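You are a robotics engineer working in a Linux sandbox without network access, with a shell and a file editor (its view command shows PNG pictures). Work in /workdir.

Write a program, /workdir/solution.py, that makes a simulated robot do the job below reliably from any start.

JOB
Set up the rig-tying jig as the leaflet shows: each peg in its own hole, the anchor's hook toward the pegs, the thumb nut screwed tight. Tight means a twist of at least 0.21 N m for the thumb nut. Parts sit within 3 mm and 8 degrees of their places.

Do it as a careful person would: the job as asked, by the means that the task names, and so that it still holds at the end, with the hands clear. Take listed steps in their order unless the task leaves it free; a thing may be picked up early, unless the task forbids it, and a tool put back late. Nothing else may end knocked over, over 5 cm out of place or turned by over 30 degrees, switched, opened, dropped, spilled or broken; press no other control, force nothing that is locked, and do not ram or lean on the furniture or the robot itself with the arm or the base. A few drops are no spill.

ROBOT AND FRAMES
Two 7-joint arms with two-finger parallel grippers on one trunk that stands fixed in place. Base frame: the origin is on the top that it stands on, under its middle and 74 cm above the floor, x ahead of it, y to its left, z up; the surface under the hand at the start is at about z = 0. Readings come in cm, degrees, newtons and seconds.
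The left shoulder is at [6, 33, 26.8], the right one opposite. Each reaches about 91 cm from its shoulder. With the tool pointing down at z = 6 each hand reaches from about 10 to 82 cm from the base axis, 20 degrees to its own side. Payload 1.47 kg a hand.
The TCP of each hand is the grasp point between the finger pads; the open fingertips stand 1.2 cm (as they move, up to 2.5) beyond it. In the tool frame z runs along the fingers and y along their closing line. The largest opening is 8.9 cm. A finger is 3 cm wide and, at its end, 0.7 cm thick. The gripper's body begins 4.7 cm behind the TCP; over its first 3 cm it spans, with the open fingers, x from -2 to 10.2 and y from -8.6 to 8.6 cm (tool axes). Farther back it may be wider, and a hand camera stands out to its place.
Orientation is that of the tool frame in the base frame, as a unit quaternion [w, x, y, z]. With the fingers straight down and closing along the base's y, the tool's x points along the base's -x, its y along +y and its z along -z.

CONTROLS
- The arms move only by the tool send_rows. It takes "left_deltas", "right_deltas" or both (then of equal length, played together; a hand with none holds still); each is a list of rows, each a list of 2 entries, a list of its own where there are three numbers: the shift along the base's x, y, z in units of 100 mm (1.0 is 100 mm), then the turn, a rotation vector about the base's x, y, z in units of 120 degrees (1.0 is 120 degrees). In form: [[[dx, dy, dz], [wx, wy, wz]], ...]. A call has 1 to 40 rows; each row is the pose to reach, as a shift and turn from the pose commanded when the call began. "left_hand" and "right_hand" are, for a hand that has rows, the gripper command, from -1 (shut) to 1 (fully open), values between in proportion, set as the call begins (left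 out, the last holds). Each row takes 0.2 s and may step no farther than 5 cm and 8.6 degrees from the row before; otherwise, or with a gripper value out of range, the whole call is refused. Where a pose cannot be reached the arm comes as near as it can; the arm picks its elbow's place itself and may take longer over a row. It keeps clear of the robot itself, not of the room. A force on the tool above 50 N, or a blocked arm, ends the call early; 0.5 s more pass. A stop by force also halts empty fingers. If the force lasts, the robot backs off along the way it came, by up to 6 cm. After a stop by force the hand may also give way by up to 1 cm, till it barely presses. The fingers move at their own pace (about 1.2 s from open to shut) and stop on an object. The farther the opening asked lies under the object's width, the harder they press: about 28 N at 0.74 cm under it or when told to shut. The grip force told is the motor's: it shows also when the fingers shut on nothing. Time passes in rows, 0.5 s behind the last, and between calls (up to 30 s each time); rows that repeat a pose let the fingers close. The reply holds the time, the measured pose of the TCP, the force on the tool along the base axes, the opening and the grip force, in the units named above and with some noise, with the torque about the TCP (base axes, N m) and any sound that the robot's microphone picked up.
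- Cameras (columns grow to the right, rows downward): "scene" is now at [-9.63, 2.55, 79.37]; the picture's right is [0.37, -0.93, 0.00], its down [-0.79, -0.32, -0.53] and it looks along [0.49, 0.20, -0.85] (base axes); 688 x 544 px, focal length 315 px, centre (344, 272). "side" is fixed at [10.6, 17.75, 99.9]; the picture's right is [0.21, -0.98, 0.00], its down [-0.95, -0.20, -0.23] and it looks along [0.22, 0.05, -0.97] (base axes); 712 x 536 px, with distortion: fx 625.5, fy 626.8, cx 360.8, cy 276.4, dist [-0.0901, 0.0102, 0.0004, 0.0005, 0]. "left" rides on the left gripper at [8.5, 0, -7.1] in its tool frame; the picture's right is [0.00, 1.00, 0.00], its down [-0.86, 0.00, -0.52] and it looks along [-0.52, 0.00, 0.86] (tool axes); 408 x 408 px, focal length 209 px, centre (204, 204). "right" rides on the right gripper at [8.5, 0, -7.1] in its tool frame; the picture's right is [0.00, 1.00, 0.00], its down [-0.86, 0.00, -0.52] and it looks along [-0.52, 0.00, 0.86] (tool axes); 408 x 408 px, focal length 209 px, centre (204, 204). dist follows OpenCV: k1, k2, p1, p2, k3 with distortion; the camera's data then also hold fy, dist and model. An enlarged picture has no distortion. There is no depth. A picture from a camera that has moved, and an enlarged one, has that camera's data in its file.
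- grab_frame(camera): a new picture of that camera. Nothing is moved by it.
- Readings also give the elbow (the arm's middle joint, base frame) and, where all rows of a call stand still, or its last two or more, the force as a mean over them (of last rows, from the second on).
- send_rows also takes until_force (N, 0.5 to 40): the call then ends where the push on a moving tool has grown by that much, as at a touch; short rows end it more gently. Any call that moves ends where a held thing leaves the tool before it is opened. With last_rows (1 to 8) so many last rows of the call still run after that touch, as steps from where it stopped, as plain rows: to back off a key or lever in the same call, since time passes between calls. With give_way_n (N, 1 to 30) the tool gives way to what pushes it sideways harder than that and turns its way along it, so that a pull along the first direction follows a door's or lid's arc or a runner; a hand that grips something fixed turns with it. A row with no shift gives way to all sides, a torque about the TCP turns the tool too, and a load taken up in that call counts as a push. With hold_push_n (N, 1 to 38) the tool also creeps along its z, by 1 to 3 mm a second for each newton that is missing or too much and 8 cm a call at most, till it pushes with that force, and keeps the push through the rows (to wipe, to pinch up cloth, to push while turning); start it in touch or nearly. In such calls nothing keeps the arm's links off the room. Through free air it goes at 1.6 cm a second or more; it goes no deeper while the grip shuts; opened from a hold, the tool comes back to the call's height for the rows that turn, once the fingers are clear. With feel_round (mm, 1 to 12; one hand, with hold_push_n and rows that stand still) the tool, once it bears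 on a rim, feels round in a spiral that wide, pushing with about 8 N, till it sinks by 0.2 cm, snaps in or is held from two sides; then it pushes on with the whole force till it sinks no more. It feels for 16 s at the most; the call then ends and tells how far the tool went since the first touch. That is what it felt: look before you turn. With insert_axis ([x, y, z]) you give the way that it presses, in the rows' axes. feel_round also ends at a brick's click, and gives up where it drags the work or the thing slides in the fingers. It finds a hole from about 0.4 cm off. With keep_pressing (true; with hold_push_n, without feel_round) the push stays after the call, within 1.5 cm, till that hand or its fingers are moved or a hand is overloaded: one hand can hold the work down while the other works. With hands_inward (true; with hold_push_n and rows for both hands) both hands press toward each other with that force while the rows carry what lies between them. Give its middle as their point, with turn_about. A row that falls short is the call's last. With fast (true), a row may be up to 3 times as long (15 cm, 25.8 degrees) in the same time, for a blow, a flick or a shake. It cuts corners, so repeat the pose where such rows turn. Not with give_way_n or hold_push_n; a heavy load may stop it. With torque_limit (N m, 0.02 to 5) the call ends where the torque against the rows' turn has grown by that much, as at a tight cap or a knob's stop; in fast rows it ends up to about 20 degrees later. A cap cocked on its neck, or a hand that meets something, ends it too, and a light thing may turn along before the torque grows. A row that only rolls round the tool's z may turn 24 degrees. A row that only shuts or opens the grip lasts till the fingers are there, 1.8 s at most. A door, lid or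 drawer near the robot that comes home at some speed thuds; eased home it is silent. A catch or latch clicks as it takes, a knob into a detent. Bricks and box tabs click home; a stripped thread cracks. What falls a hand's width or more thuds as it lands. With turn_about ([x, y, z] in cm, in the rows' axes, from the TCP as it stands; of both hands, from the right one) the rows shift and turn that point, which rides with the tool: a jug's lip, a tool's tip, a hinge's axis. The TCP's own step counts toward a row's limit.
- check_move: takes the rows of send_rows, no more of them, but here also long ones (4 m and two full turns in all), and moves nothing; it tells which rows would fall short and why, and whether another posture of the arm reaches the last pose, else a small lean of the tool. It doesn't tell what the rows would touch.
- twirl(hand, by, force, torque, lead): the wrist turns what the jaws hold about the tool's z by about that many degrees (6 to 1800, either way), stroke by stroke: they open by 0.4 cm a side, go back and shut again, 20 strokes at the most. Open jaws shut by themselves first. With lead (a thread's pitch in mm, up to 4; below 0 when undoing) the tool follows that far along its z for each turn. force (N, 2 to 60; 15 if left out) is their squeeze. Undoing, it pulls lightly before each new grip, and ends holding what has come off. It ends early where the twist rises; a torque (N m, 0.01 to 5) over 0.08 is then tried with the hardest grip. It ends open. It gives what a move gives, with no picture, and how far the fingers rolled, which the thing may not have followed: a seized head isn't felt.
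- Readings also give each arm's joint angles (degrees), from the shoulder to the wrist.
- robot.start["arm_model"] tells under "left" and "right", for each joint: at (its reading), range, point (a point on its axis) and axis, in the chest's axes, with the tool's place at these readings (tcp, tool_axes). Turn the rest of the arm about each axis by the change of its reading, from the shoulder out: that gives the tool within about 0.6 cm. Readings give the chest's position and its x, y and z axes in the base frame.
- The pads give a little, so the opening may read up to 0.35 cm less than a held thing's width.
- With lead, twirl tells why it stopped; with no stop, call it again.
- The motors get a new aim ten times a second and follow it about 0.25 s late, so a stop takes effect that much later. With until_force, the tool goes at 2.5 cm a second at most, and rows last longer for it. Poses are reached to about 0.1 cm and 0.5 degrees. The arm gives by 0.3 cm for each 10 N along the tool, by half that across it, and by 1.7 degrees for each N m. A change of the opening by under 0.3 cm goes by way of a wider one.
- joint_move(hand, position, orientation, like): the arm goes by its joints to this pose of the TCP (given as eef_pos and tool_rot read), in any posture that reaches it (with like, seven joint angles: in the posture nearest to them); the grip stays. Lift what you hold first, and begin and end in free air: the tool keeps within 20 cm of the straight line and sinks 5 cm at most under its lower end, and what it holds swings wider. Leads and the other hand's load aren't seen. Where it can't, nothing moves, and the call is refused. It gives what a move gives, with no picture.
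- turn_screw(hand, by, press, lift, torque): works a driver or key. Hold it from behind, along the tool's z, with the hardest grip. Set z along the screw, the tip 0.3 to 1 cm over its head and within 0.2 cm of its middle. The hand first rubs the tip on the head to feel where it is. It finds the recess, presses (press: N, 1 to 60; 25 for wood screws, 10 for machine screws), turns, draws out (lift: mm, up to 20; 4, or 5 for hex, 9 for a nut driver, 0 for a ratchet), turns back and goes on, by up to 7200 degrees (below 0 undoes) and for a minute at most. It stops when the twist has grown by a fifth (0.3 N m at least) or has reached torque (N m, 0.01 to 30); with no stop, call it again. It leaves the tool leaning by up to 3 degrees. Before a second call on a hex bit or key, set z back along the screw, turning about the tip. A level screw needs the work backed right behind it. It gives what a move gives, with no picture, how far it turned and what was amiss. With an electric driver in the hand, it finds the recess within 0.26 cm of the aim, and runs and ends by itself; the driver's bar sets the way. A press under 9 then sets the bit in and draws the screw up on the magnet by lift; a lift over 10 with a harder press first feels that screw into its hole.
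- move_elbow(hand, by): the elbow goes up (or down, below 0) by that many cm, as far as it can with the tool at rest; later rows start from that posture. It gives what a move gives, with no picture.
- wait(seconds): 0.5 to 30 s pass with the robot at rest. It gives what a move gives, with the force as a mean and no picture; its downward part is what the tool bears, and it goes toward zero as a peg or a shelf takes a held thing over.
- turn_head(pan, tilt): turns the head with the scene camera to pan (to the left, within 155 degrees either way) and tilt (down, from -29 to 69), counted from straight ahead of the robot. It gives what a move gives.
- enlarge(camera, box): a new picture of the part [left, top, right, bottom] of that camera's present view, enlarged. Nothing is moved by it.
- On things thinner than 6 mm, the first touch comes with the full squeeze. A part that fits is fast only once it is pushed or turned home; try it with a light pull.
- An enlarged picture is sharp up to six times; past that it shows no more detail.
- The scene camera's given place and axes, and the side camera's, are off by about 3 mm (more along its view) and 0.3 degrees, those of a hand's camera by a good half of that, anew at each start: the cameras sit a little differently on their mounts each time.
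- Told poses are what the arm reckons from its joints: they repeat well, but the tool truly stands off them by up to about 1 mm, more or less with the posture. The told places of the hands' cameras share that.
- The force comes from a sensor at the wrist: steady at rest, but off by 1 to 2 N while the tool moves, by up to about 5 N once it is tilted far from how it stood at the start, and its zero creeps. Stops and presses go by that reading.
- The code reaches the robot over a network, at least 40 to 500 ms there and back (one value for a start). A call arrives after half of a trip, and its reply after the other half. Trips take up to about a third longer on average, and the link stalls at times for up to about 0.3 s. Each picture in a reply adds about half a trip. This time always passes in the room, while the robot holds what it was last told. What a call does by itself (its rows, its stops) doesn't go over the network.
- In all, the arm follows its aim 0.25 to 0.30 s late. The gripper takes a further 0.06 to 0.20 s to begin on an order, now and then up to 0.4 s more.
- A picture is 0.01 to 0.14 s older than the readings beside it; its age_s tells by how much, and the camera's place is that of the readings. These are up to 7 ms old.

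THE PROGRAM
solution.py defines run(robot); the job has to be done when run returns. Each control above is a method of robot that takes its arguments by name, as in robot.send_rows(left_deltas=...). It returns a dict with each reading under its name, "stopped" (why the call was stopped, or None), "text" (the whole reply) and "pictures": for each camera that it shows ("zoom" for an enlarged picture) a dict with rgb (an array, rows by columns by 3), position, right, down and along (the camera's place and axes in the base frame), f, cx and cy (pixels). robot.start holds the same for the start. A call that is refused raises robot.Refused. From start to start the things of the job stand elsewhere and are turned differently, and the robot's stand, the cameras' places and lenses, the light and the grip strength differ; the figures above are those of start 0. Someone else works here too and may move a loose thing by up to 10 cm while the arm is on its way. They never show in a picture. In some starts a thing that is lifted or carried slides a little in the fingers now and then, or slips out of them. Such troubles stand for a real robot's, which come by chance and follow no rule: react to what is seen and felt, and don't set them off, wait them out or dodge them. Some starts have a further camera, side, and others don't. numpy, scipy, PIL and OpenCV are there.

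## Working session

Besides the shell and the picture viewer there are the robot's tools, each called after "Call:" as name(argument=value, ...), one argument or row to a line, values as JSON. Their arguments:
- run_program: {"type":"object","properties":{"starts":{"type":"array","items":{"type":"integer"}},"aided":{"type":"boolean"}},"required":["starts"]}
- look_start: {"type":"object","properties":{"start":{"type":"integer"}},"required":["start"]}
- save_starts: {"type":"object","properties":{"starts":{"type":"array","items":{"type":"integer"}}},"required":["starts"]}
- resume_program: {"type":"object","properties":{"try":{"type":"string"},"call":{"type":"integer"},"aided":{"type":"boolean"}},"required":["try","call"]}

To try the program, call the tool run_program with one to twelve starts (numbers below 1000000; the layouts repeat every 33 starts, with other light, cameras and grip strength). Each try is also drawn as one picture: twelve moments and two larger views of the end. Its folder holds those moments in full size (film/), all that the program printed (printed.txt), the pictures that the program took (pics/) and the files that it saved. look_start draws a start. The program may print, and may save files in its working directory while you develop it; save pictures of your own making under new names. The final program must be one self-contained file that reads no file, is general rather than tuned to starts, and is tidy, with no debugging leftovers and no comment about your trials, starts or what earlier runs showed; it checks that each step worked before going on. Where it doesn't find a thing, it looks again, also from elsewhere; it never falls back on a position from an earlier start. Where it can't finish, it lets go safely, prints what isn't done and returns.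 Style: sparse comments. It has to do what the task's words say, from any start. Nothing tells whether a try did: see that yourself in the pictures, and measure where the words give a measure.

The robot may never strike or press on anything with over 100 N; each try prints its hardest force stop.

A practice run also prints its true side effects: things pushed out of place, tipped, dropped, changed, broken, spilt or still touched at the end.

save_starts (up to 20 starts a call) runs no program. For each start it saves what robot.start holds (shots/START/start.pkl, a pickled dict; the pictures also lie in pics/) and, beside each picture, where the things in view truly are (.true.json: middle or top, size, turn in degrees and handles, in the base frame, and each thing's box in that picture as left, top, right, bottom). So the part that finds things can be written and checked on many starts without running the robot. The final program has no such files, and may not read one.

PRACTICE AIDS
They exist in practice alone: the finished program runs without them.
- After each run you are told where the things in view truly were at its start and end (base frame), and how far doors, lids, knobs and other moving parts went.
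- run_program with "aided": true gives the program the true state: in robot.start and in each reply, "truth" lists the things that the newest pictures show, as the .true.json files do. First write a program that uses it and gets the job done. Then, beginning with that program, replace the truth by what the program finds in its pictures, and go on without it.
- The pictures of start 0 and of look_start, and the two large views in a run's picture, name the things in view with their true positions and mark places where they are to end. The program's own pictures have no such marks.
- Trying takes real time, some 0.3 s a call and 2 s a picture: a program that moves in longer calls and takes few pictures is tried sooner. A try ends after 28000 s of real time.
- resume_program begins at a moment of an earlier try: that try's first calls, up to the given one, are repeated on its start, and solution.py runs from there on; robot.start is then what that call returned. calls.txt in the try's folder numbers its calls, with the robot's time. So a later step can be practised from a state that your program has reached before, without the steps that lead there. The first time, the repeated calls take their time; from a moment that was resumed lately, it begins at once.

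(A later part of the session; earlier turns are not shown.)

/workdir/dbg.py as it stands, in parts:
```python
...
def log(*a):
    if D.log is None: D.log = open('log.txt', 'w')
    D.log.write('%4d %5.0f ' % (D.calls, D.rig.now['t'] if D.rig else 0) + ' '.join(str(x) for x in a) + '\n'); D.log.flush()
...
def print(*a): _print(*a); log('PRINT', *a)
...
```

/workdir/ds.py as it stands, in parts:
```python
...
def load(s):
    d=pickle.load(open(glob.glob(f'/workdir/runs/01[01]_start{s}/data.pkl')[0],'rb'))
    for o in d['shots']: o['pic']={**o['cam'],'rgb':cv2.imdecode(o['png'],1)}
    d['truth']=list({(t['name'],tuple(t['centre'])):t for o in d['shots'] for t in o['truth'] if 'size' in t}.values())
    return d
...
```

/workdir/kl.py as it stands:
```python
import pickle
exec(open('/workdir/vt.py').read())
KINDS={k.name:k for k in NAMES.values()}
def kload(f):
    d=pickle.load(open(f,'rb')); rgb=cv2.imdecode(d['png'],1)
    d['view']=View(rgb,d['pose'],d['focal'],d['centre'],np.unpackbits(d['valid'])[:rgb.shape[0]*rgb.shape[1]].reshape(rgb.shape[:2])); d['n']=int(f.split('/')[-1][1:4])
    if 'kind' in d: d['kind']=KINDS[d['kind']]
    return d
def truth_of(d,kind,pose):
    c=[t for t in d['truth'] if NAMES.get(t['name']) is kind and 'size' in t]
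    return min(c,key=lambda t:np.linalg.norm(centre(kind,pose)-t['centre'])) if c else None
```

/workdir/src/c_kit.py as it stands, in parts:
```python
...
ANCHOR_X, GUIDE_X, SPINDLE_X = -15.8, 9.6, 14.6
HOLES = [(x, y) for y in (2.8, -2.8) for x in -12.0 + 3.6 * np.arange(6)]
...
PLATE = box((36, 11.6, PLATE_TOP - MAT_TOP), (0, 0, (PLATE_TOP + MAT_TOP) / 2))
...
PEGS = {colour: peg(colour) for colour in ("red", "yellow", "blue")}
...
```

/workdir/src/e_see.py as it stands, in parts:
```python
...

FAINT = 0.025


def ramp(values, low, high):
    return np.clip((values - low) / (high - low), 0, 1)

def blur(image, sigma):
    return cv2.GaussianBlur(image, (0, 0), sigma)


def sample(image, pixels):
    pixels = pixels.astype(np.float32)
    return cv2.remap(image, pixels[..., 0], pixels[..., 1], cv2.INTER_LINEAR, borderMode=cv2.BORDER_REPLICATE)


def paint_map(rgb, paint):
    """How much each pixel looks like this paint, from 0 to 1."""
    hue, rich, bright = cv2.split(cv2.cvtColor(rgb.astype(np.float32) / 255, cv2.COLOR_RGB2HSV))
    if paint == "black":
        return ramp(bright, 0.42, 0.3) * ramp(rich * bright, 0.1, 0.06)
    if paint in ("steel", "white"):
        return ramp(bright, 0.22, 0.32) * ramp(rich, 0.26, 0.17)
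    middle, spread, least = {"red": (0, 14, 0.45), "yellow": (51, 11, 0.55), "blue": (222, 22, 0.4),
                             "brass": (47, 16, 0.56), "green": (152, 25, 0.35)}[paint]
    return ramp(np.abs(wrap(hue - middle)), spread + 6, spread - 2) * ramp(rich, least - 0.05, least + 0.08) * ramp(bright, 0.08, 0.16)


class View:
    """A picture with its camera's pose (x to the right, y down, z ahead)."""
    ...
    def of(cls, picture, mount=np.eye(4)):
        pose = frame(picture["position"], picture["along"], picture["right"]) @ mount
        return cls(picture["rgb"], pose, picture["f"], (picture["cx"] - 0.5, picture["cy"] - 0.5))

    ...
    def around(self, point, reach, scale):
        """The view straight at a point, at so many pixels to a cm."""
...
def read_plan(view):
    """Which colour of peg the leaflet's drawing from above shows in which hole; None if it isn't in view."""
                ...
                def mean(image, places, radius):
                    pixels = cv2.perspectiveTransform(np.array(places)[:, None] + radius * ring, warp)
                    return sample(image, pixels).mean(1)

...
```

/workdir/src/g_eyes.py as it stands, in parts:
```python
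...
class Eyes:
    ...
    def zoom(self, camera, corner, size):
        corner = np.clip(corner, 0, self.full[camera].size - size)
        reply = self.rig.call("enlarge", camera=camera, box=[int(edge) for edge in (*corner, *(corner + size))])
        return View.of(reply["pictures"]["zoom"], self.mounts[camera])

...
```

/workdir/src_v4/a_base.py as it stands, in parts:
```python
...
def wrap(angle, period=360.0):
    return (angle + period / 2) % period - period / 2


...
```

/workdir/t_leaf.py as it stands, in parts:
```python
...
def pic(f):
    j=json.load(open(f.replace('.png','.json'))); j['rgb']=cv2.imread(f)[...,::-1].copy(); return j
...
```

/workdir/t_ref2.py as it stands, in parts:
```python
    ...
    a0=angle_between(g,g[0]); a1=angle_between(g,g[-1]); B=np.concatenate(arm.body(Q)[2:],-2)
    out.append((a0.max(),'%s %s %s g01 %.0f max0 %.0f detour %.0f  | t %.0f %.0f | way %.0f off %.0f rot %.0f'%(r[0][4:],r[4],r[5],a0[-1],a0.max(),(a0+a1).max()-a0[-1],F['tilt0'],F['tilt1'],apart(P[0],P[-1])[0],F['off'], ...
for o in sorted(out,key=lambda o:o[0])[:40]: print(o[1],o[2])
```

```bash
cd /workdir && grep -n "FILL thumb nut 0" runs/022_start50/log.txt; awk '/FILL thumb nut 0/{f=1} f' runs/022_start50/log.txt | sed 's/ \+/ /g' | cut -c1-190 | head -70; grep "thumb nut" runs/022_start50/log.txt | head -5 | cut -c1-200
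```

```text
144: 295   574 FILL thumb nut 0
 295 574 FILL thumb nut 0
 295 574 plan 3s thumb nut left cost 5.3 tilt 21 -> 0 w 3.0/4.6 aside 0.00 gc 2.6 gap 8.6 tcp [16.93 -8.23 3.43] z1
 299 584 refresh thumb nut at [17.82 -8.41 0.96] tilt 23 yaw 2 ERR [ 0.02 -0.01 -0.04] (tilt 21 yaw 163.0) sc 3.2 e 0.70 p 0.02 #81
 300 584 spot 0.4s #82 eye [22.19 -9.57 22.66] missing ['thumb nut']
 300 584 PRINT Trying again: the thumb nut is not where it was.
 300 584 FILL thumb nut 1
 311 593 spot 0.5s #83 eye [-9.29 -0.01 79.04] missing []
 311 593 thumb nut at [17.84 -8.48 0.95] tilt 21 yaw -10 ERR [ 0.04 -0.08 -0.05] (tilt 21 yaw 163.0) sc 12.5 e 0.87 p 0.84
 311 593 plan 5s thumb nut left cost 6.5 tilt 21 -> 0 w 3.0/4.6 aside 0.00 gc 2.6 gap 8.6 tcp [16.92 -8.23 3.42] z1
 315 610 refresh thumb nut at [17.81 -8.4 0.96] tilt 23 yaw 2 ERR [ 0.01 -0. -0.04] (tilt 21 yaw 163.0) sc 2.7 e 0.67 p 0.02 #84
 316 610 spot 0.2s #85 eye [22.15 -9.55 22.69] missing ['thumb nut']
 316 610 PRINT Trying again: the thumb nut is not where it was.
 316 610 FILL thumb nut 2
 327 619 spot 0.6s #86 eye [-9.29 -0.01 79.04] missing ['thumb nut']
 331 632 spot 0.3s #87 eye [30.39 7.19 25.41] missing ['thumb nut']
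 335 640 spot 0.3s #88 eye [22.36 2.82 25.43] missing ['thumb nut']
 343 658 spot 0.6s #89 eye [30.13 48.93 25.45] missing ['thumb nut']
 348 669 spot 0.3s #90 eye [14.23 -3.04 25.47] missing ['thumb nut']
 353 678 spot 0.0s #91 eye [ 19.4 -40.11 29.1 ] missing ['thumb nut']
 357 687 spot 0.4s #92 eye [37.2 -9.16 25.46] missing ['thumb nut']
 361 696 spot 0.1s #93 eye [33.24 -7.14 25.42] missing ['thumb nut']
 365 706 spot 0.9s #94 eye [43.11 20.86 25.44] missing ['thumb nut']
 369 716 spot 0.4s #95 eye [30.29 -5.19 25.45] missing ['thumb nut']
 373 725 spot 0.5s #96 eye [ 38.24 -15.13 25.47] missing ['thumb nut']
 377 732 spot 0.6s #97 eye [30.23 19.95 25.45] missing ['thumb nut']
 381 740 spot 0.3s #98 eye [41.21 14.88 25.44] missing ['thumb nut']
 385 751 spot 0.0s #99 eye [41.26 -8.99 25.4 ] missing ['thumb nut']
 389 759 spot 0.2s #100 eye [29.11 -0.09 25.47] missing ['thumb nut']
 393 766 spot 0.3s #101 eye [31.24 -7.94 29.08] missing ['thumb nut']
 401 783 spot 0.0s #102 eye [ 29.45 -35.86 25.38] missing ['thumb nut']
 408 798 spot 0.4s #103 eye [30.12 54.83 25.48] missing ['thumb nut']
 413 809 spot 0.0s #104 eye [ 33.41 -42.71 29.15] missing ['thumb nut']
 413 809 PRINT Trying again: the thumb nut was not found.
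 413 809 FILL thumb nut 3
 425 818 spot 0.5s #105 eye [-9.29 -0.01 79.04] missing []
 425 818 thumb nut at [17.84 -8.48 0.95] tilt 21 yaw -10 ERR [ 0.04 -0.08 -0.05] (tilt 21 yaw 163.0) sc 12.7 e 0.87 p 0.84
 425 818 plan 5s thumb nut left cost 6.4 tilt 21 -> 0 w 3.0/4.6 aside 0.00 gc 2.6 gap 8.6 tcp [16.92 -8.23 3.42] z1
 429 834 refresh thumb nut at [17.82 -8.4 0.96] tilt 23 yaw 2 ERR [ 0.02 -0. -0.04] (tilt 21 yaw 163.0) sc 3.0 e 0.69 p 0.01 #106
 430 834 spot 0.4s #107 eye [22.11 -9.5 22.68] missing ['thumb nut']
 430 834 PRINT Trying again: the thumb nut is not where it was.
 430 834 FILL thumb nut 4
 441 844 spot 0.5s #108 eye [-9.29 -0.01 79.04] missing []
 441 844 thumb nut at [17.84 -8.48 0.95] tilt 21 yaw -10 ERR [ 0.04 -0.08 -0.05] (tilt 21 yaw 163.0) sc 12.5 e 0.87 p 0.84
 441 844 plan 5s thumb nut left cost 6.5 tilt 21 -> 0 w 3.0/4.6 aside 0.00 gc 2.6 gap 8.6 tcp [16.92 -8.23 3.42] z1
 445 860 refresh thumb nut at [17.82 -8.4 0.96] tilt 23 yaw 2 ERR [ 0.02 0. -0.04] (tilt 21 yaw 163.0) sc 3.3 e 0.71 p 0.01 #109
 446 860 spot 0.2s #110 eye [22.1 -9.56 22.69] missing ['thumb nut']
 446 860 PRINT Trying again: the thumb nut is not where it was.
 446 860 FILL thumb nut 5
 457 869 spot 0.5s #111 eye [-9.29 -0.01 79.04] missing ['thumb nut']
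 461 882 spot 0.2s #112 eye [30.4 7.15 25.47] missing ['thumb nut']
 465 890 spot 0.1s #113 eye [22.44 2.74 25.43] missing ['thumb nut']
 473 907 spot 0.8s #114 eye [30.12 48.89 25.43] missing ['thumb nut']
 478 918 spot 0.5s #115 eye [14.21 -3. 25.47] missing ['thumb nut']
 483 927 spot 0.0s #116 eye [ 19.47 -40.02 29.13] missing ['thumb nut']
 487 935 spot 0.5s #117 eye [37.15 -9.12 25.49] missing ['thumb nut']
 491 945 spot 0.1s #118 eye [33.23 -7.22 25.46] missing ['thumb nut']
 495 954 spot 0.7s #119 eye [43.15 20.8 25.37] missing ['thumb nut']
 499 964 spot 0.3s #120 eye [30.28 -5.1 25.44] missing ['thumb nut']
 503 974 spot 0.4s #121 eye [ 38.3 -15.05 25.43] missing ['thumb nut']
 507 981 spot 0.5s #122 eye [30.28 20.02 25.41] missing ['thumb nut']
 511 989 spot 0.3s #123 eye [41.2 14.98 25.48] missing ['thumb nut']
 515 1000 spot 0.0s #124 eye [41.31 -8.93 25.46] missing ['thumb nut']
 519 1007 spot 0.2s #125 eye [29.17 0.01 25.42] missing ['thumb nut']
 523 1014 spot 0.3s #126 eye [31.33 -7.9 29.1 ] missing ['thumb nut']
 531 1032 spot 0.0s #127 eye [ 29.46 -35.86 25.4 ] missing ['thumb nut']
 538 1047 spot 0.5s #128 eye [30.15 54.9 25.48] missing ['thumb nut']
 543 1058 spot 0.0s #129 eye [ 33.43 -42.68 29.09] missing ['thumb nut']
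 543 1058 PRINT Trying again: the thumb nut was not found.
 543 1058 FILL thumb nut 6
 555 1067 spot 0.5s #130 eye [-9.29 -0.01 79.04] missing []
  48    88     thumb nut at [17.84 -8.48  0.95] tilt 21 yaw -10 ERR [-0.06 -0.08 -0.05] (tilt 21 yaw 163.0) sc 12.5 e 0.86 p 0.84
 295   574 FILL thumb nut 0
 295   574  plan 3s thumb nut   left cost 5.3 tilt 21 -> 0 w 3.0/4.6 aside 0.00 gc 2.6 gap 8.6 tcp [16.93 -8.23  3.43] z1
 299   584   refresh thumb nut at [17.82 -8.41  0.96] tilt 23 yaw 2 ERR [ 0.02 -0.01 -0.04] (tilt 21 yaw 163.0) sc 3.2 e 0.70 p 0.02 #81
 300   584 spot 0.4s #82 eye [22.19 -9.57 22.66] missing ['thumb nut']
```

```bash
cd /workdir && cat t_leaf.py; ls runs/022_start17/pics | head -40; cat sm.py; ls runs/022_start50/*81*
```

```text
exec(open('/workdir/kl.py').read())
import json
def pic(f):
    j=json.load(open(f.replace('.png','.json'))); j['rgb']=cv2.imread(f)[...,::-1].copy(); return j
import inspect
src=open('/workdir/src/e_see.py').read(); fn=src[src.index('def read_plan'):src.index('def seeds')]
exec(fn.replace('def read_plan','def rp_a').replace("masks + [np.uint8(slope > limit) for limit in (0.05, 0.035, 0.025, 0.015)]","masks"))
exec(fn.replace('def read_plan(view)','def rp_b(view,L)').replace("masks + [np.uint8(slope > limit) for limit in (0.05, 0.035, 0.025, 0.015)]","[np.uint8(slope > L)]"))
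PEGPLAN={HOLES[0]:'red',HOLES[3]:'yellow',HOLES[5]:'red',HOLES[7]:'blue',HOLES[10]:'blue'}
tell=lambda p:'-' if p is None else 'ok' if p==PEGPLAN else 'WRONG'
if __name__=='__main__':
  for run in sorted(glob.glob('/workdir/runs/0[12]*')):
    fs=[f for f in sorted(glob.glob(run+'/pics/*zoom.png'))[:16] if json.load(open(f.replace('.png','.json')))['position'][2]>70]
    hand=[f for f in sorted(glob.glob(run+'/pics/*zoom.png'))[:16] if f not in fs]
    fs=[f for f in fs if len(hand)>=6 and f>hand[5]]
    if not fs: continue
    v=View.of(pic(fs[0])); t0=time.time(); print(run.split('/')[-1],tell(rp_a(v)),[tell(rp_b(v,L)) for L in (.05,.035,.025,.015)],'%.1f'%(time.time()-t0),v.rgb.mean().round())
000_left.json
000_left.png
000_right.json
000_right.png
000_scene.json
000_scene.png
000_side.json
000_side.png
010_scene.json
010_scene.png
011_zoom.json
011_zoom.png
016_zoom.json
016_zoom.png
022_zoom.json
022_zoom.png
027_zoom.json
027_zoom.png
037_zoom.json
037_zoom.png
042_zoom.json
042_zoom.png
047_zoom.json
047_zoom.png
052_zoom.json
052_zoom.png
053_zoom.json
053_zoom.png
054_zoom.json
054_zoom.png
055_zoom.json
055_zoom.png
056_zoom.json
056_zoom.png
058_zoom.json
058_zoom.png
059_zoom.json
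059_zoom.png
060_zoom.json
060_zoom.png
import sys,glob,cv2,ds
run=glob.glob(f'/workdir/runs/{sys.argv[1]}*')[0]; ims=[];L=[]
for a in sys.argv[2:]:
    lo,_,hi=a.partition('-')
    for n in range(int(lo),int(hi or lo)+1):
        for f in glob.glob(f'{run}/s{n:03d}_*.jpg'): ims.append(cv2.imread(f)[...,::-1]); L.append(f.split('/')[-1][1:-4])
ds.mont(ims,min(6,len(ims)),240,'v/a.png',L)
runs/022_start50/k081_ref.pkl
runs/022_start50/s081_ref.jpg
```

```bash
cd /workdir && cat kl.py; python - <<'EOF'
exec(open('/workdir/kl.py').read())
import json
ims=[]
for r in ('022_start17','022_start16'):
    for f in sorted(glob.glob(f'runs/{r}/pics/0[34]*zoom.png')):
        j=json.load(open(f.replace('.png','.json')))
        print(f, np.round(j['position']), j['f'])
EOF
sed -n 1,12p runs/022_start17/log.txt | cut -c1-150; sed -n 30,48p runs/022_start17/calls.txt | cut -c1-150
```

```text
import pickle
exec(open('/workdir/vt.py').read())
KINDS={k.name:k for k in NAMES.values()}
def kload(f):
    d=pickle.load(open(f,'rb')); rgb=cv2.imdecode(d['png'],1)
    d['view']=View(rgb,d['pose'],d['focal'],d['centre'],np.unpackbits(d['valid'])[:rgb.shape[0]*rgb.shape[1]].reshape(rgb.shape[:2])); d['n']=int(f.split('/')[-1][1:4])
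    if 'kind' in d: d['kind']=KINDS[d['kind']]
    return d
def truth_of(d,kind,pose):
    c=[t for t in d['truth'] if NAMES.get(t['name']) is kind and 'size' in t]
    return min(c,key=lambda t:np.linalg.norm(centre(kind,pose)-t['centre'])) if c else None
runs/022_start17/pics/037_zoom.png [22.  9. 21.] 410.2
runs/022_start17/pics/042_zoom.png [34. 16. 21.] 414.1
runs/022_start17/pics/047_zoom.png [34.  2. 21.] 414.1
runs/022_start16/pics/038_zoom.png [17.  3. 21.] 410.2
runs/022_start16/pics/043_zoom.png [30. 10. 21.] 410.2
runs/022_start16/pics/048_zoom.png [30. -4. 21.] 410.2
  21    42 cal left [-0.06  0.23  0.2 ] [-0.01 -0.02 -0.  ] jig [30.1   3.02  0.  ] -89.89
  36    74 cal right [-0.03  0.04  0.07] [0.02 0.02 0.02] jig [30.21  2.9   0.  ] -89.86
  40    84 FILL anchor 0
  48    84 spot 27.1s #1 eye [-9.28  0.05 78.88] missing []
  48    84     spool at [ 36.92 -28.21   2.3 ] tilt 0 yaw -0 ERR [ 0.02 -0.01  0.  ] (tilt 0 yaw 39.0) sc 53.3 e 0.87 p 0.90
  48    84     felt pad at [ 24.7  -20.54   2.25] tilt 0 yaw -0 ERR [-0.   -0.04 -0.05] (tilt 0 yaw -90.0) sc 17.4 e 0.81 p 0.81
  48    84     guide at [39.85 26.11  3.74] tilt 0 yaw 164 ERR [-0.05  0.01 -0.06] (tilt 0 yaw 165.0) sc 16.5 e 0.74 p 0.92
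  48    84     brake disc at [42.19 -4.01  2.2 ] tilt 0 yaw 0 ERR [-0.01 -0.01 -0.  ] (tilt 0 yaw -90.0) sc 13.8 e 0.85 p 0.87
  48    84     blue peg at [24.05 23.    1.9 ] tilt 90 yaw 23 ERR [-0.05 -0.    0.  ] (tilt 90 yaw -66.0) sc 12.7 e 0.75 p 0.89
  48    84     yellow peg at [45.75  7.9   3.43] tilt 0 yaw 0 ERR [-0.05 -0.   -0.07] (tilt 0 yaw -100.0) sc 12.5 e 0.86 p 0.87
  48    84     thumb nut at [17.83 -8.56  0.95] tilt 21 yaw -10 ERR [ 0.03 -0.16 -0.05] (tilt 21 yaw 163.0) sc 12.1 e 0.87 p 0.80
  48    84     anchor at [16.8  11.9   2.14] tilt 0 yaw -2 ERR [ 0.   -0.1  -0.06] (tilt 0 yaw -2.0) sc 11.4 e 0.71 p 0.75
30 64.8 s joint_move
31 66.7 s send_rows
32 67.0 s enlarge
33 69.1 s send_rows
34 72.4 s joint_move
35 74.3 s send_rows
36 74.6 s enlarge
37 77.0 s send_rows
38 80.3 s joint_move
39 83.5 s joint_move
40 83.7 s enlarge
41 84.1 s enlarge
42 84.5 s enlarge
43 85.0 s enlarge
44 85.4 s enlarge
45 85.8 s enlarge
46 86.2 s enlarge
47 86.7 s enlarge
48 87.1 s enlarge
```

View /workdir/runs/022_start50/s081_ref.jpg

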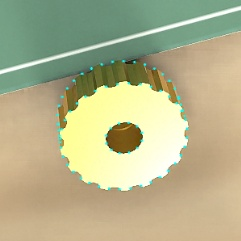

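```bash
cd /workdir && python - <<'EOF'
exec(open('/workdir/t_leaf.py').read().split("if __name__")[0])
ims=[]
for r in ('022_start17','022_start16','022_start50'):
    run='runs/'+r
    fs=[f for f in sorted(glob.glob(run+'/pics/*zoom.png'))[:16] if json.load(open(f.replace('.png','.json')))['position'][2]>70]
    hand=[f for f in sorted(glob.glob(run+'/pics/*zoom.png'))[:16] if f not in fs]
    fs=[f for f in fs if len(hand)>=6 and f>hand[5]]
    v=View.of(pic(fs[0])); print(fs[0], v.rgb.shape, read_plan(v)); ims.append(v.rgb)
cv2.imwrite('v/a.png', np.hstack(ims)[...,::-1])
EOF
```

```text
runs/022_start17/pics/052_zoom.png (544, 688, 3) {(np.float64(6.0), 2.8): 'red', (np.float64(-1.1999999999999993), 2.8): 'yellow', (np.float64(-8.4), -2.8): 'blue', (np.float64(2.4000000000000004), -2.8): 'blue'}
runs/022_start16/pics/053_zoom.png (544, 688, 3) {(np.float64(-12.0), 2.8): 'red', (np.float64(6.0), 2.8): 'red', (np.float64(-8.4), -2.8): 'blue', (np.float64(2.4000000000000004), -2.8): 'blue'}
runs/022_start50/pics/053_zoom.png (544, 688, 3) {(np.float64(-12.0), 2.8): 'red', (np.float64(6.0), 2.8): 'red', (np.float64(-1.1999999999999993), 2.8): 'yellow', (np.float64(-8.4), -2.8): 'blue', (np.float64(2.4000000000000004), -2.8): 'blue'}
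```

View /workdir/v/a.png

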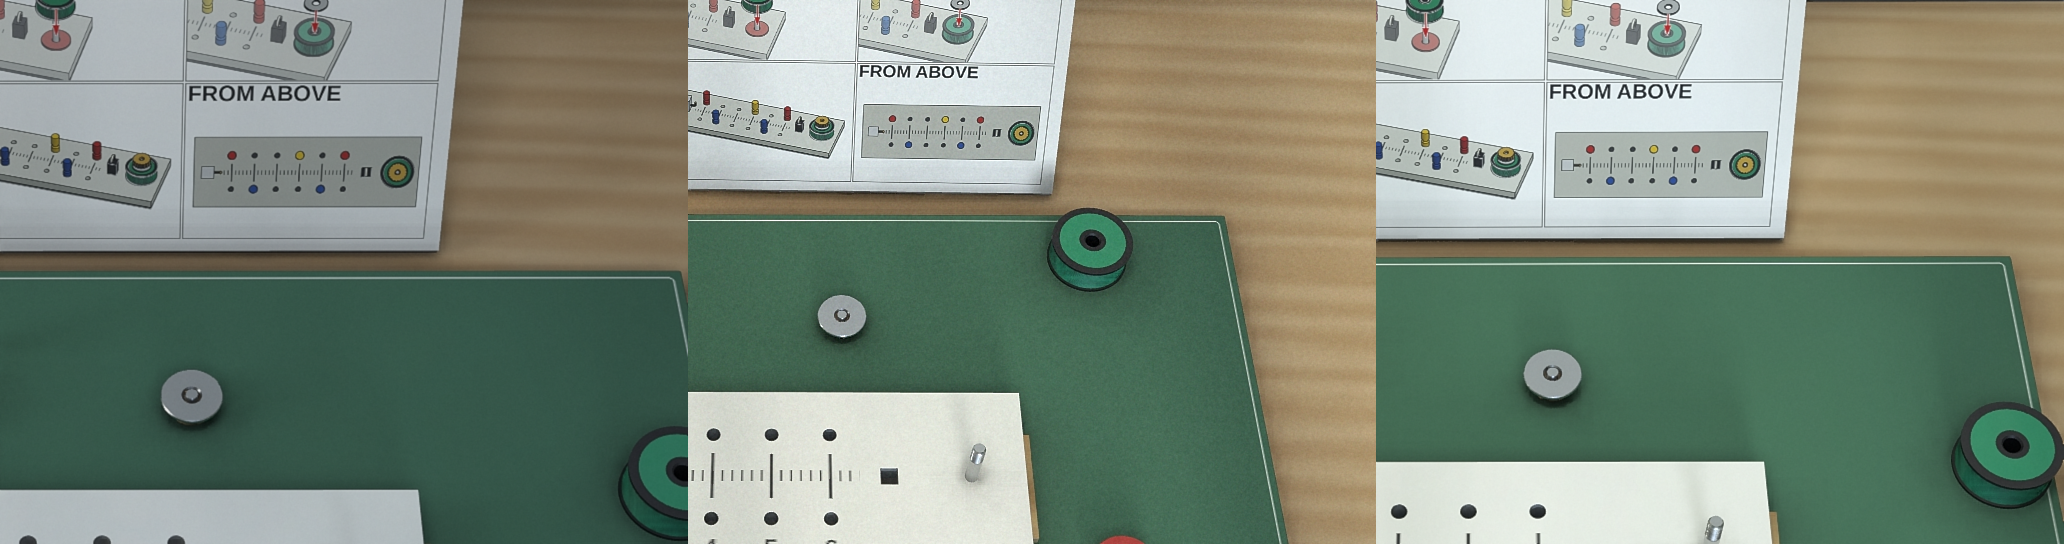

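```bash
cd /workdir && cat > /tmp/e.py <<'EOF'
import re
p='/workdir/src/e_see.py'; s=open(p).read()
a=s.index('def read_plan'); b=s.index('def seeds')
new='''def quads(view):
    """The four-sided outlines in a picture, their corners in clockwise order."""
    grey = blur(view.rgb.mean(-1).astype(np.float32), 1.0)
    slope = np.hypot(*np.gradient(np.log(grey + 10)))
    masks = [cv2.morphologyEx(np.uint8(grey < limit), cv2.MORPH_OPEN, np.ones((7, 7))) for limit in range(60, 250, 6)]
    for mask in masks + [np.uint8(slope > limit) for limit in (0.05, 0.035, 0.025, 0.015)]:
        for contour in map(cv2.convexHull, cv2.findContours(mask, cv2.RETR_LIST, cv2.CHAIN_APPROX_SIMPLE)[0]):
            quad = cv2.approxPolyDP(contour, 0.02 * cv2.arcLength(contour, True), True)[:, 0].astype(np.float32)
            if len(quad) == 4 and cv2.contourArea(quad) > 2500:
                yield quad if cv2.contourArea(quad, oriented=True) > 0 else quad[::-1]


def read_drawing(view, quad):
    """The holes and colours of the pegs, if these corners frame the drawing of the jig from above."""
    warp = cv2.getPerspectiveTransform(np.float32([[-1, 1], [1, 1], [1, -1], [-1, -1]] * PLATE.half[:2]), quad)
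    spots = np.array([spot for spot in itertools.product(np.arange(-1.3, 1.31, 0.1), repeat=2) if np.hypot(*spot) < 1.3])
    places = HOLES + [(SPINDLE_X, 1.9)]
    colours = sample(view.rgb, cv2.perspectiveTransform(np.array(places)[:, None] + spots, warp)) + 1.0
    tints = np.float32(colours / np.median(colours[:-1].reshape(-1, 3), 0))
    hue, rich, bright = cv2.split(cv2.cvtColor(tints, cv2.COLOR_RGB2HSV))
    coloured = (rich > 0.25) & (rich * bright > 0.2)
    pegs = []
    for hole, hues, painted, dark in zip(HOLES, hue, coloured, bright < 0.75):
        shares = {colour: np.mean(painted & (np.abs(wrap(hues - PAINTS[colour][0])) < 24)) for colour in PEGS}
        if max(shares.values()) > 0.1:
            pegs.append((hole, max(shares, key=shares.get)))
        elif painted.mean() > 0.04 or not 0.04 < dark.mean() < 0.35:
            return None
    spool = np.mean(coloured[-1] & (np.abs(wrap(hue[-1] - PAINTS["green"][0])) < 30))
    return tuple(pegs) if spool > 0.1 else None


def read_plan(view):
    """Which colour of peg the leaflet shows in which hole; empty if its drawing isn't in view."""
    readings = [read_drawing(view, np.roll(quad, first, 0)) for quad in quads(view) for first in range(4)]
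    votes = Counter(filter(None, readings))
    return dict(max(votes, key=votes.get, default=()))


'''
s=s[:a]+new+s[b:]
s=s.replace('''    middle, spread, least = {"red": (0, 14, 0.45), "yellow": (51, 11, 0.55), "blue": (222, 22, 0.4),
                             "brass": (47, 16, 0.56), "green": (152, 25, 0.35)}[paint]
''','''    middle, spread, least = PAINTS[paint]
''').replace('''FAINT = 0.025
''','''FAINT = 0.025
# Each paint's hue, the spread of that hue and its least saturation.
PAINTS = {"red": (0, 14, 0.45), "yellow": (51, 11, 0.55), "blue": (222, 22, 0.4), "brass": (47, 16, 0.56),
          "green": (152, 25, 0.35)}
''')
open(p,'w').write(s)
EOF
python /tmp/e.py && cat vt.py | head -20 && cat > t_leaf.py <<'EOF'
exec(open('/workdir/kl.py').read())
import json
def pic(f):
    j=json.load(open(f.replace('.png','.json'))); j['rgb']=cv2.imread(f)[...,::-1].copy(); return j
PEGPLAN={HOLES[0]:'red',HOLES[3]:'yellow',HOLES[5]:'red',HOLES[7]:'blue',HOLES[10]:'blue'}
tell=lambda p:'-' if not p else 'ok' if p==PEGPLAN else 'WRONG'
def leafpics():
  for run in sorted(glob.glob('/workdir/runs/0[12]*')):
    fs=[f for f in sorted(glob.glob(run+'/pics/*zoom.png'))[:16] if json.load(open(f.replace('.png','.json')))['position'][2]>70]
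    hand=[f for f in sorted(glob.glob(run+'/pics/*zoom.png'))[:16] if f not in fs]
    fs=[f for f in fs if len(hand)>=6 and f>hand[5]]
    if fs: yield run.split('/')[-1],View.of(pic(fs[0]))
if __name__=='__main__':
  out=[]
  for run,v in leafpics():
    t0=time.time(); c=Counter(tell(dict(r)) for q in quads(v) for k in range(4) for r in [read_drawing(v,np.roll(q,k,0))] if r)
    out.append('%s %s %s'%(run,tell(read_plan(v)),dict(c)))
  print('; '.join(out), '%.1f'%(time.time()-t0))
EOF
python build.py dbg.py && python t_leaf.py
```

```text
import os; os.environ['OPENBLAS_NUM_THREADS']='1'
import time,glob
exec(''.join(open(f).read() for f in sorted(glob.glob('/workdir/src/*.py'))))
import ds
np.set_printoptions(precision=2,suppress=True,linewidth=170)
NAMES={'hook anchor':ANCHOR,'line guide':GUIDE,'felt pad':FELT,'brake disc':DISC,'leader spool':SPOOL,'thumb nut':NUT,'red peg':PEGS['red'],'blue peg':PEGS['blue'],'yellow peg':PEGS['yellow']}
def centre(kind,pose): return carry(pose,kind.middle+[0.65*(kind is ANCHOR),0,0])
def draw(view,shape,pose,cover=(),point=None,reach=None,px=240):
    if reach is None: reach=shape.radius+.8; point=carry(pose,shape.middle)
    v=view.around(point,reach,px/2/reach); im=(255*(v.rgb/255.)**.75).astype('u1')
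    _,p,n,l=shape.outline(pose,v,cover)
    for q in p[l>0.02]: cv2.circle(im,(int(q[0]*8),int(q[1]*8)),5,(0,255,255),-1,cv2.LINE_AA,3)
    return im
def mosaic(d):
    T=[o['pic'] for o in d['shots'] if o['tag']=='tile']; base=View.of([o['pic'] for o in d['shots'] if o['tag']=='scene'][-1]); z=5
    big=View(np.zeros((544*z,688*z,3),'u1'),base.pose,base.focal*z,(base.centre+.5)*z-.5,np.zeros((544*z,688*z),'u1'))
    for p in T:
        v=View.of(p); W=big.lens@big.pose[:3,:3].T@v.pose[:3,:3]@inverse(v.lens)
        m=cv2.warpPerspective(v.valid,W,tuple(big.size),flags=0); big.rgb[m>0]=cv2.warpPerspective(v.rgb,W,tuple(big.size),borderMode=1)[m>0]; big.valid|=m
    x,y,w,h=cv2.boundingRect(big.valid)
011_start6 ok {'ok': 9}; 012_start0 ok {'ok': 14}; 012_start11 ok {'ok': 14}; 012_start13 ok {'ok': 17}; 012_start17 ok {'ok': 15}; 012_start19 ok {'ok': 16}; 012_start2 ok {'ok': 13}; 012_start5 ok {'ok': 16}; 012_start9 ok {'ok': 15}; 014_start10 ok {'ok': 15}; 014_start12 ok {'ok': 16}; 014_start13 ok {'ok': 17}; 014_start14 ok {'ok': 13}; 014_start15 ok {'ok': 13}; 014_start16 ok {'ok': 16}; 014_start17 ok {'ok': 14}; 014_start18 ok {'ok': 16}; 014_start2 ok {'ok': 13}; 014_start7 ok {'ok': 14}; 014_start8 ok {'ok': 16}; 014_start9 ok {'ok': 15}; 020_start1 ok {'ok': 15}; 020_start10 ok {'ok': 16}; 020_start13 ok {'ok': 16}; 020_start15 ok {'ok': 11}; 020_start17 ok {'ok': 15}; 020_start3 ok {'ok': 8}; 020_start35 ok {'ok': 11}; 020_start4 ok {'ok': 13}; 020_start42 ok {'ok': 14}; 020_start47 ok {'ok': 14}; 020_start49 ok {'ok': 14}; 020_start7 ok {'ok': 17}; 021_start0 ok {'ok': 14}; 021_start10 ok {'ok': 16}; 021_start12 ok {'ok': 16}; 021_start13 ok {'ok': 17}; 021_start17 ok {'ok': 15}; 021_start18 ok {'ok': 16}; 021_start3 ok {'ok': 7}; 021_start47 ok {'ok': 14}; 021_start5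 ok {'ok': 16}; 021_start6 ok {'ok': 11}; 021_start7 ok {'ok': 13}; 021_start8 ok {'ok': 16}; 022_start1 ok {'ok': 15}; 022_start11 ok {'ok': 15}; 022_start13 ok {'ok': 16}; 022_start14 ok {'ok': 13}; 022_start15 ok {'ok': 12}; 022_start16 ok {'ok': 16}; 022_start17 ok {'ok': 14}; 022_start19 ok {'ok': 16}; 022_start2 ok {'ok': 13}; 022_start4 ok {'ok': 13}; 022_start50 ok {'ok': 16}; 022_start9 ok {'ok': 15} 0.7
```

```bash
cd /workdir && cat > /tmp/t.py <<'EOF'
exec(open('/workdir/t_leaf.py').read().split("if __name__")[0])
rng=np.random.default_rng(1); res=Counter()
for run,v in leafpics():
    for k in range(2):
        g=rng.uniform(.55,1.5); cast=rng.uniform(.88,1.12,3); s=rng.uniform(.3,1.8); sat=rng.uniform(.6,1.2); n=rng.uniform(0,7)
        im=v.rgb.astype('f4'); m=im.mean(-1,keepdims=True); im=m+sat*(im-m)
        im=np.clip(blur(im,s)*g*cast+rng.normal(0,n,im.shape),0,255).astype('u1')
        r=tell(read_plan(View(im,v.pose,v.focal,v.centre))); res[r]+=1
        if r!='ok': print(run,r,'g %.2f s %.1f sat %.2f n %.1f'%(g,s,sat,n),cast)
print(res)
EOF
python /tmp/t.py
```

```text
011_start6 - g 1.04 s 0.8 sat 0.85 n 5.8 [1.11 0.91 1.11]
011_start6 - g 0.90 s 1.5 sat 0.90 n 0.2 [1.03 1.07 0.88]
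012_start13 - g 1.09 s 1.7 sat 0.86 n 4.1 [0.93 1.09 1.03]
012_start13 - g 0.66 s 1.2 sat 0.63 n 6.3 [0.9  0.96 1.04]
012_start19 - g 1.02 s 1.7 sat 0.88 n 4.9 [0.93 0.9  0.97]
012_start19 - g 0.82 s 1.4 sat 0.97 n 2.0 [0.93 0.97 0.93]
012_start2 - g 1.07 s 1.8 sat 0.71 n 4.7 [0.92 1.11 0.98]
012_start2 - g 0.66 s 1.7 sat 0.68 n 3.8 [0.98 1.06 0.97]
012_start5 - g 0.64 s 1.2 sat 0.63 n 2.9 [0.9  1.1  0.95]
012_start5 - g 0.58 s 0.6 sat 0.75 n 1.4 [1.09 0.91 0.97]
012_start9 - g 0.58 s 0.7 sat 0.64 n 2.9 [1.07 0.95 0.97]
014_start10 - g 0.87 s 1.1 sat 0.80 n 1.0 [0.98 1.09 0.89]
014_start12 - g 0.67 s 0.9 sat 0.73 n 5.4 [1.05 0.9  1.11]
014_start12 - g 0.88 s 1.8 sat 0.74 n 1.0 [0.95 0.94 1.02]
014_start13 - g 0.94 s 1.3 sat 0.73 n 5.4 [1.11 0.98 1.07]
014_start13 - g 0.84 s 0.5 sat 0.85 n 5.6 [0.92 0.91 1.01]
014_start14 - g 1.24 s 1.2 sat 0.89 n 4.4 [1.02 1.07 0.95]
014_start15 - g 1.32 s 0.6 sat 0.76 n 1.2 [1.1  1.06 0.94]
014_start15 - g 0.56 s 1.7 sat 0.74 n 2.0 [1.1  1.01 1.07]
014_start16 - g 1.12 s 1.4 sat 0.98 n 0.3 [0.88 1.04 1.03]
014_start16 - g 0.65 s 0.4 sat 0.61 n 2.9 [0.93 0.93 0.9 ]
014_start17 - g 0.77 s 1.3 sat 0.90 n 7.0 [1.08 0.98 0.93]
014_start18 - g 1.24 s 0.4 sat 0.64 n 1.6 [0.91 0.92 0.93]
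014_start18 - g 1.27 s 0.7 sat 0.78 n 4.0 [1.09 0.94 0.95]
014_start2 - g 0.74 s 1.0 sat 0.72 n 4.4 [0.92 0.89 1.06]
014_start7 - g 1.01 s 1.7 sat 0.88 n 3.0 [0.97 0.99 0.95]
014_start9 - g 1.33 s 1.4 sat 0.71 n 0.0 [0.98 1.05 0.99]
020_start13 - g 0.72 s 0.7 sat 0.64 n 2.5 [1.1  1.01 1.11]
020_start13 - g 1.35 s 1.2 sat 0.75 n 6.8 [1.04 1.02 1.03]
020_start15 - g 0.75 s 1.7 sat 1.00 n 4.4 [1.   1.03 1.06]
020_start15 - g 1.03 s 0.7 sat 0.71 n 2.0 [0.91 0.93 1.08]
020_start35 - g 1.15 s 1.8 sat 1.10 n 1.1 [1.05 1.11 0.98]
020_start35 - g 0.89 s 0.9 sat 0.62 n 4.1 [0.93 1.01 1.11]
020_start4 - g 0.97 s 1.8 sat 0.72 n 3.1 [1.11 1.09 0.91]
020_start42 - g 1.18 s 0.5 sat 0.80 n 1.0 [0.93 0.91 0.99]
020_start49 - g 0.94 s 1.0 sat 0.64 n 4.7 [1.01 0.92 0.99]
021_start0 - g 0.57 s 1.7 sat 0.63 n 0.4 [0.89 0.92 1.06]
021_start10 - g 0.77 s 0.6 sat 0.71 n 3.1 [0.96 1.02 0.88]
021_start12 - g 1.09 s 1.6 sat 0.93 n 0.1 [1.08 1.04 0.93]
021_start12 - g 1.09 s 1.4 sat 0.88 n 1.0 [0.97 1.04 1.06]
021_start13 - g 1.28 s 1.5 sat 1.10 n 4.7 [1.   0.88 0.91]
021_start13 - g 0.83 s 1.4 sat 0.94 n 0.6 [1.09 1.07 1.04]
021_start17 - g 1.15 s 1.3 sat 0.60 n 0.1 [0.96 0.92 0.94]
021_start3 - g 0.84 s 1.4 sat 0.70 n 5.3 [0.96 1.   0.96]
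021_start47 - g 0.95 s 1.4 sat 1.02 n 3.0 [0.93 0.9  0.98]
021_start6 - g 0.71 s 0.9 sat 0.80 n 4.7 [1.09 1.06 1.01]
021_start6 - g 0.63 s 1.7 sat 0.92 n 5.3 [1.05 0.94 0.99]
021_start7 - g 1.38 s 1.3 sat 0.72 n 4.8 [0.94 0.92 1.1 ]
021_start7 - g 1.38 s 0.9 sat 0.60 n 4.7 [1.09 1.03 1.01]
022_start1 - g 0.72 s 0.3 sat 0.60 n 6.7 [1.1  1.07 0.88]
022_start11 - g 1.12 s 1.3 sat 0.85 n 0.6 [0.9  0.91 1.09]
022_start13 - g 0.99 s 0.9 sat 0.75 n 6.3 [1.11 0.91 1.12]
022_start14 - g 0.73 s 0.4 sat 0.80 n 1.2 [0.88 1.02 0.93]
022_start14 - g 0.62 s 1.7 sat 0.80 n 0.4 [1.06 0.91 1.12]
022_start15 - g 0.79 s 1.7 sat 0.76 n 3.3 [0.93 1.01 0.91]
022_start15 - g 0.65 s 1.1 sat 0.64 n 0.3 [0.91 0.9  0.89]
022_start16 - g 1.16 s 0.9 sat 0.81 n 0.2 [1.09 0.93 0.93]
022_start16 - g 1.03 s 1.1 sat 0.82 n 6.4 [1.1  1.09 0.94]
022_start19 - g 1.08 s 1.4 sat 0.85 n 2.9 [0.89 1.06 0.89]
022_start2 - g 1.33 s 1.0 sat 0.80 n 4.4 [0.98 0.97 1.06]
022_start2 - g 1.40 s 1.4 sat 0.65 n 5.9 [0.95 0.97 1.11]
022_start4 - g 1.29 s 1.0 sat 0.75 n 6.6 [0.98 0.99 0.93]
Counter({'-': 62, 'ok': 52})
```

```bash
cd /workdir && cat > /tmp/t2.py <<'EOF'
exec(open('/workdir/kl.py').read())
d=kload('runs/022_start50/k081_ref.pkl'); v=d['view']
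n=v.around(np.array([17.8,-8.4,1.0]),2.5,20)
hsv=cv2.cvtColor(n.rgb.astype('f4')/255,cv2.COLOR_RGB2HSV)
for y in range(20,85,8): print(' '.join('%3.0f/%.2f/%.2f'%tuple(hsv[y,x]) for x in range(14,90,9)))
EOF
python /tmp/t2.py; cd runs; grep -h "refresh\|check" 02[012]*/log.txt | awk '{n=NF; k=$4" "$5; if($3=="check")k="chk "k; else k="ref "k; gsub(/ (at|home)$/,"",k); print k, $(n-5),$(n-3),$(n-1)}' | python3 -c "
import sys,collections,numpy as np
D=collections.defaultdict(list)
for l in sys.stdin:
    w=l.split()
    try: D[' '.join(w[:-3])].append([float(x) for x in w[-3:]])
    except: pass
for k,v in sorted(D.items()):
    v=np.array(v); print('%-16s n=%3d'%(k,len(v)),'score',np.percentile(v[:,0],[0,5,20,50]).round(1),'e',np.percentile(v[:,1],[0,5,20,50]).round(2),'p',np.percentile(v[:,2],[0,5,20,50]).round(2))
"
```

```text
131/0.15/0.70 139/0.29/0.48 141/0.34/0.43 141/0.31/0.40 136/0.28/0.38  51/0.23/0.24  33/0.33/0.53  34/0.36/0.63  35/0.36/0.71
142/0.34/0.45 146/0.31/0.35  73/0.56/0.26  67/0.65/0.30  63/0.65/0.32  61/0.65/0.31  39/0.78/0.45  34/0.34/0.62  36/0.35/0.74
 35/0.35/0.60  35/0.47/0.51  64/0.64/0.31  60/0.48/1.00  59/0.44/1.00  59/0.39/1.00  57/0.33/0.83  33/0.45/0.64  34/0.36/0.75
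 35/0.34/0.67  37/0.74/0.55  60/0.49/1.00  60/0.45/1.00  60/0.39/1.00  60/0.35/1.00  60/0.29/1.00  60/0.25/1.00  34/0.37/0.72
 35/0.35/0.72  41/0.79/0.49  60/0.48/1.00  60/0.42/1.00  36/0.88/0.37  59/0.27/0.97  60/0.24/1.00  61/0.18/1.00  34/0.38/0.70
 35/0.36/0.73  49/0.60/0.76  60/0.46/1.00  60/0.40/1.00  36/0.90/0.36  38/0.86/0.32  61/0.17/1.00  60/0.11/1.00  35/0.39/0.68
 34/0.38/0.72  35/0.39/0.67  61/0.44/1.00  60/0.35/1.00  61/0.28/1.00  61/0.20/1.00  58/0.11/1.00  60/0.03/1.00  34/0.40/0.66
 34/0.40/0.67  34/0.39/0.66  59/0.38/0.95  60/0.33/1.00  60/0.24/1.00  60/0.13/1.00  49/0.09/0.91  35/0.40/0.63  35/0.39/0.65
 34/0.41/0.65  34/0.41/0.64  35/0.40/0.63  34/0.42/0.63  35/0.40/0.63  34/0.39/0.63  35/0.38/0.65  35/0.37/0.68  37/0.37/0.71
chk anchor       n= 77 score [-3.1  2.8  5.7  8.5] e [0.2  0.47 0.66 0.76] p [0.21 0.24 0.32 0.49]
chk blue peg     n=154 score [-4.5 -4.2  7.   7.4] e [0.09 0.14 0.72 0.76] p [0.   0.   0.72 0.79]
chk brake disc   n= 36 score [4.5 7.  9.2 9.9] e [0.77 0.8  0.81 0.84] p [-0.13  0.22  0.39  0.46]
chk felt pad     n= 33 score [12.2 12.4 12.8 14.3] e [0.76 0.78 0.79 0.82] p [0.71 0.71 0.72 0.73]
chk guide        n= 75 score [-6.2  7.3  8.   9.1] e [0.1  0.73 0.79 0.83] p [0.11 0.37 0.42 0.47]
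chk red peg      n=151 score [-4.3  5.1  7.   7.6] e [0.15 0.54 0.71 0.76] p [0.   0.67 0.77 0.82]
chk spool        n= 33 score [40.5 42.5 51.1 53.4] e [0.83 0.87 0.9  0.91] p [0.82 0.83 0.86 0.89]
chk thumb nut    n= 76 score [-3.4  7.  10.2 10.7] e [0.3  0.63 0.71 0.75] p [0.   0.74 0.78 0.81]
chk yellow peg   n= 71 score [4.1 5.8 6.8 7.3] e [0.5  0.62 0.7  0.73] p [0.65 0.7  0.74 0.81]
ref anchor       n= 54 score [ 0.4  0.7 10.6 11.9] e [0.26 0.38 0.64 0.74] p [0.   0.52 0.66 0.8 ]
ref blue peg     n=115 score [ 6.2  9.1  9.8 10.7] e [0.58 0.66 0.7  0.78] p [0.59 0.71 0.77 0.88]
ref brake disc   n= 33 score [13.8 14.  14.2 14.6] e [0.82 0.84 0.84 0.86] p [0.84 0.86 0.86 0.86]
ref felt pad     n= 33 score [17.6 17.6 17.7 18.2] e [0.83 0.83 0.84 0.86] p [0.81 0.81 0.81 0.81]
ref guide        n= 45 score [ 5.3 12.  15.  15.9] e [0.54 0.81 0.85 0.87] p [0.44 0.61 0.8  0.87]
ref red peg      n= 75 score [ 3.6  7.   8.9 10.1] e [0.45 0.6  0.73 0.79] p [0.4  0.81 0.85 0.87]
ref spool        n= 42 score [23.  34.7 43.8 50.8] e [0.6  0.73 0.88 0.92] p [0.6  0.64 0.86 0.92]
ref thumb nut    n= 51 score [ 1.5  2.8  5.4 10.2] e [0.36 0.56 0.68 0.72] p [0.   0.01 0.39 0.82]
ref yellow peg   n= 38 score [ 4.1  9.   9.6 10.6] e [0.46 0.7  0.73 0.81] p [0.67 0.78 0.85 0.88]
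```

```bash
cd /workdir && cat > /tmp/t.py <<'EOF'
exec(open('/workdir/t_leaf.py').read().split("if __name__")[0])
spots = np.array([spot for spot in itertools.product(np.arange(-1.3, 1.31, 0.1), repeat=2) if np.hypot(*spot) < 1.3])
ims=[]
for i,(run,v) in enumerate(leafpics()):
    if i%12: continue
    q=[np.roll(q,k,0) for q in quads(v) for k in range(4) if read_drawing(v,np.roll(q,k,0))]; quad=q[len(q)//2]
    warp = cv2.getPerspectiveTransform(np.float32([[-1, 1], [1, 1], [1, -1], [-1, -1]] * PLATE.half[:2]), quad)
    colours = sample(v.rgb, cv2.perspectiveTransform(np.array(HOLES + [(SPINDLE_X, 1.9)])[:, None] + spots, warp)) + 1.0
    tints = np.float32(colours / np.median(colours[:-1].reshape(-1, 3), 0))
    hue, rich, bright = cv2.split(cv2.cvtColor(tints, cv2.COLOR_RGB2HSV))
    print(run,'chroma95',np.percentile(rich*bright,92,axis=1).round(2)); print('  col',((rich > 0.25) & (rich * bright > 0.2)).mean(1).round(2)); print('  dark',(bright<.75).mean(1).round(2))
    print('  green',np.mean((rich[-1]>.25)&(rich[-1]*bright[-1]>.2)&(abs(hue[-1]-152)<30)),np.mean((rich[-1]>.2)&(abs(hue[-1]-152)<30)), 'hues',[np.median(wrap(h[(r*b)>.25])).round() for h,r,b in zip(hue,rich,bright) if ((r*b)>.25).any()])
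    S=np.array([[1/20,0,-18],[0,-1/20,5.8],[0,0,1]]); ims.append(cv2.warpPerspective(v.rgb,warp@S,(720,232),flags=cv2.WARP_INVERSE_MAP|1))
cv2.imwrite('v/a.png',np.vstack(ims[:2])[...,::-1])
EOF
python /tmp/t.py
```

```text
011_start6 chroma95 [0.51 0.02 0.02 0.69 0.03 0.51 0.03 0.46 0.03 0.03 0.47 0.03 0.29]
  col [0.27 0.   0.   0.27 0.   0.27 0.   0.2  0.   0.   0.22 0.   0.28]
  dark [0.22 0.15 0.16 0.17 0.15 0.22 0.15 0.24 0.16 0.16 0.24 0.17 0.6 ]
  green 0.18689788053949905 0.28516377649325625 hues [np.float32(-1.0), np.float32(48.0), np.float32(-0.0), np.float32(-136.0), np.float32(-136.0), np.float32(157.0)]
014_start14 chroma95 [0.5  0.03 0.02 0.64 0.02 0.47 0.03 0.45 0.03 0.02 0.43 0.02 0.54]
  col [0.27 0.   0.   0.31 0.   0.25 0.   0.26 0.   0.   0.25 0.   0.45]
  dark [0.18 0.15 0.15 0.16 0.16 0.22 0.15 0.21 0.15 0.17 0.27 0.17 0.63]
  green 0.17148362235067438 0.3140655105973025 hues [np.float32(-1.0), np.float32(47.0), np.float32(-2.0), np.float32(-136.0), np.float32(-136.0), np.float32(42.0)]
020_start15 chroma95 [0.51 0.02 0.02 0.66 0.02 0.5  0.02 0.45 0.02 0.02 0.32 0.02 0.25]
  col [0.28 0.   0.   0.27 0.   0.3  0.   0.2  0.   0.   0.12 0.   0.18]
  dark [0.23 0.16 0.17 0.11 0.17 0.2  0.16 0.2  0.13 0.11 0.14 0.14 0.58]
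  green 0.17533718689788053 0.34104046242774566 hues [np.float32(-1.0), np.float32(47.0), np.float32(-1.0), np.float32(-136.0), np.float32(-136.0), np.float32(158.0)]
021_start13 chroma95 [0.46 0.02 0.01 0.62 0.02 0.46 0.01 0.43 0.02 0.01 0.42 0.02 0.41]
  col [0.26 0.   0.   0.32 0.   0.27 0.   0.24 0.   0.   0.24 0.   0.31]
  dark [0.21 0.16 0.15 0.15 0.16 0.21 0.15 0.25 0.14 0.16 0.25 0.16 0.67]
  green 0.16184971098265896 0.302504816955684 hues [np.float32(-1.0), np.float32(47.0), np.float32(-1.0), np.float32(-136.0), np.float32(-136.0), np.float32(43.0)]
022_start14 chroma95 [0.5  0.03 0.03 0.65 0.02 0.48 0.03 0.47 0.03 0.02 0.44 0.02 0.56]
  col [0.26 0.   0.   0.33 0.   0.27 0.   0.27 0.   0.   0.27 0.   0.56]
  dark [0.17 0.14 0.16 0.14 0.15 0.23 0.14 0.22 0.17 0.16 0.28 0.15 0.66]
  green 0.1791907514450867 0.33911368015414256 hues [np.float32(-2.0), np.float32(48.0), np.float32(-1.0), np.float32(-136.0), np.float32(-136.0), np.float32(41.0)]
```

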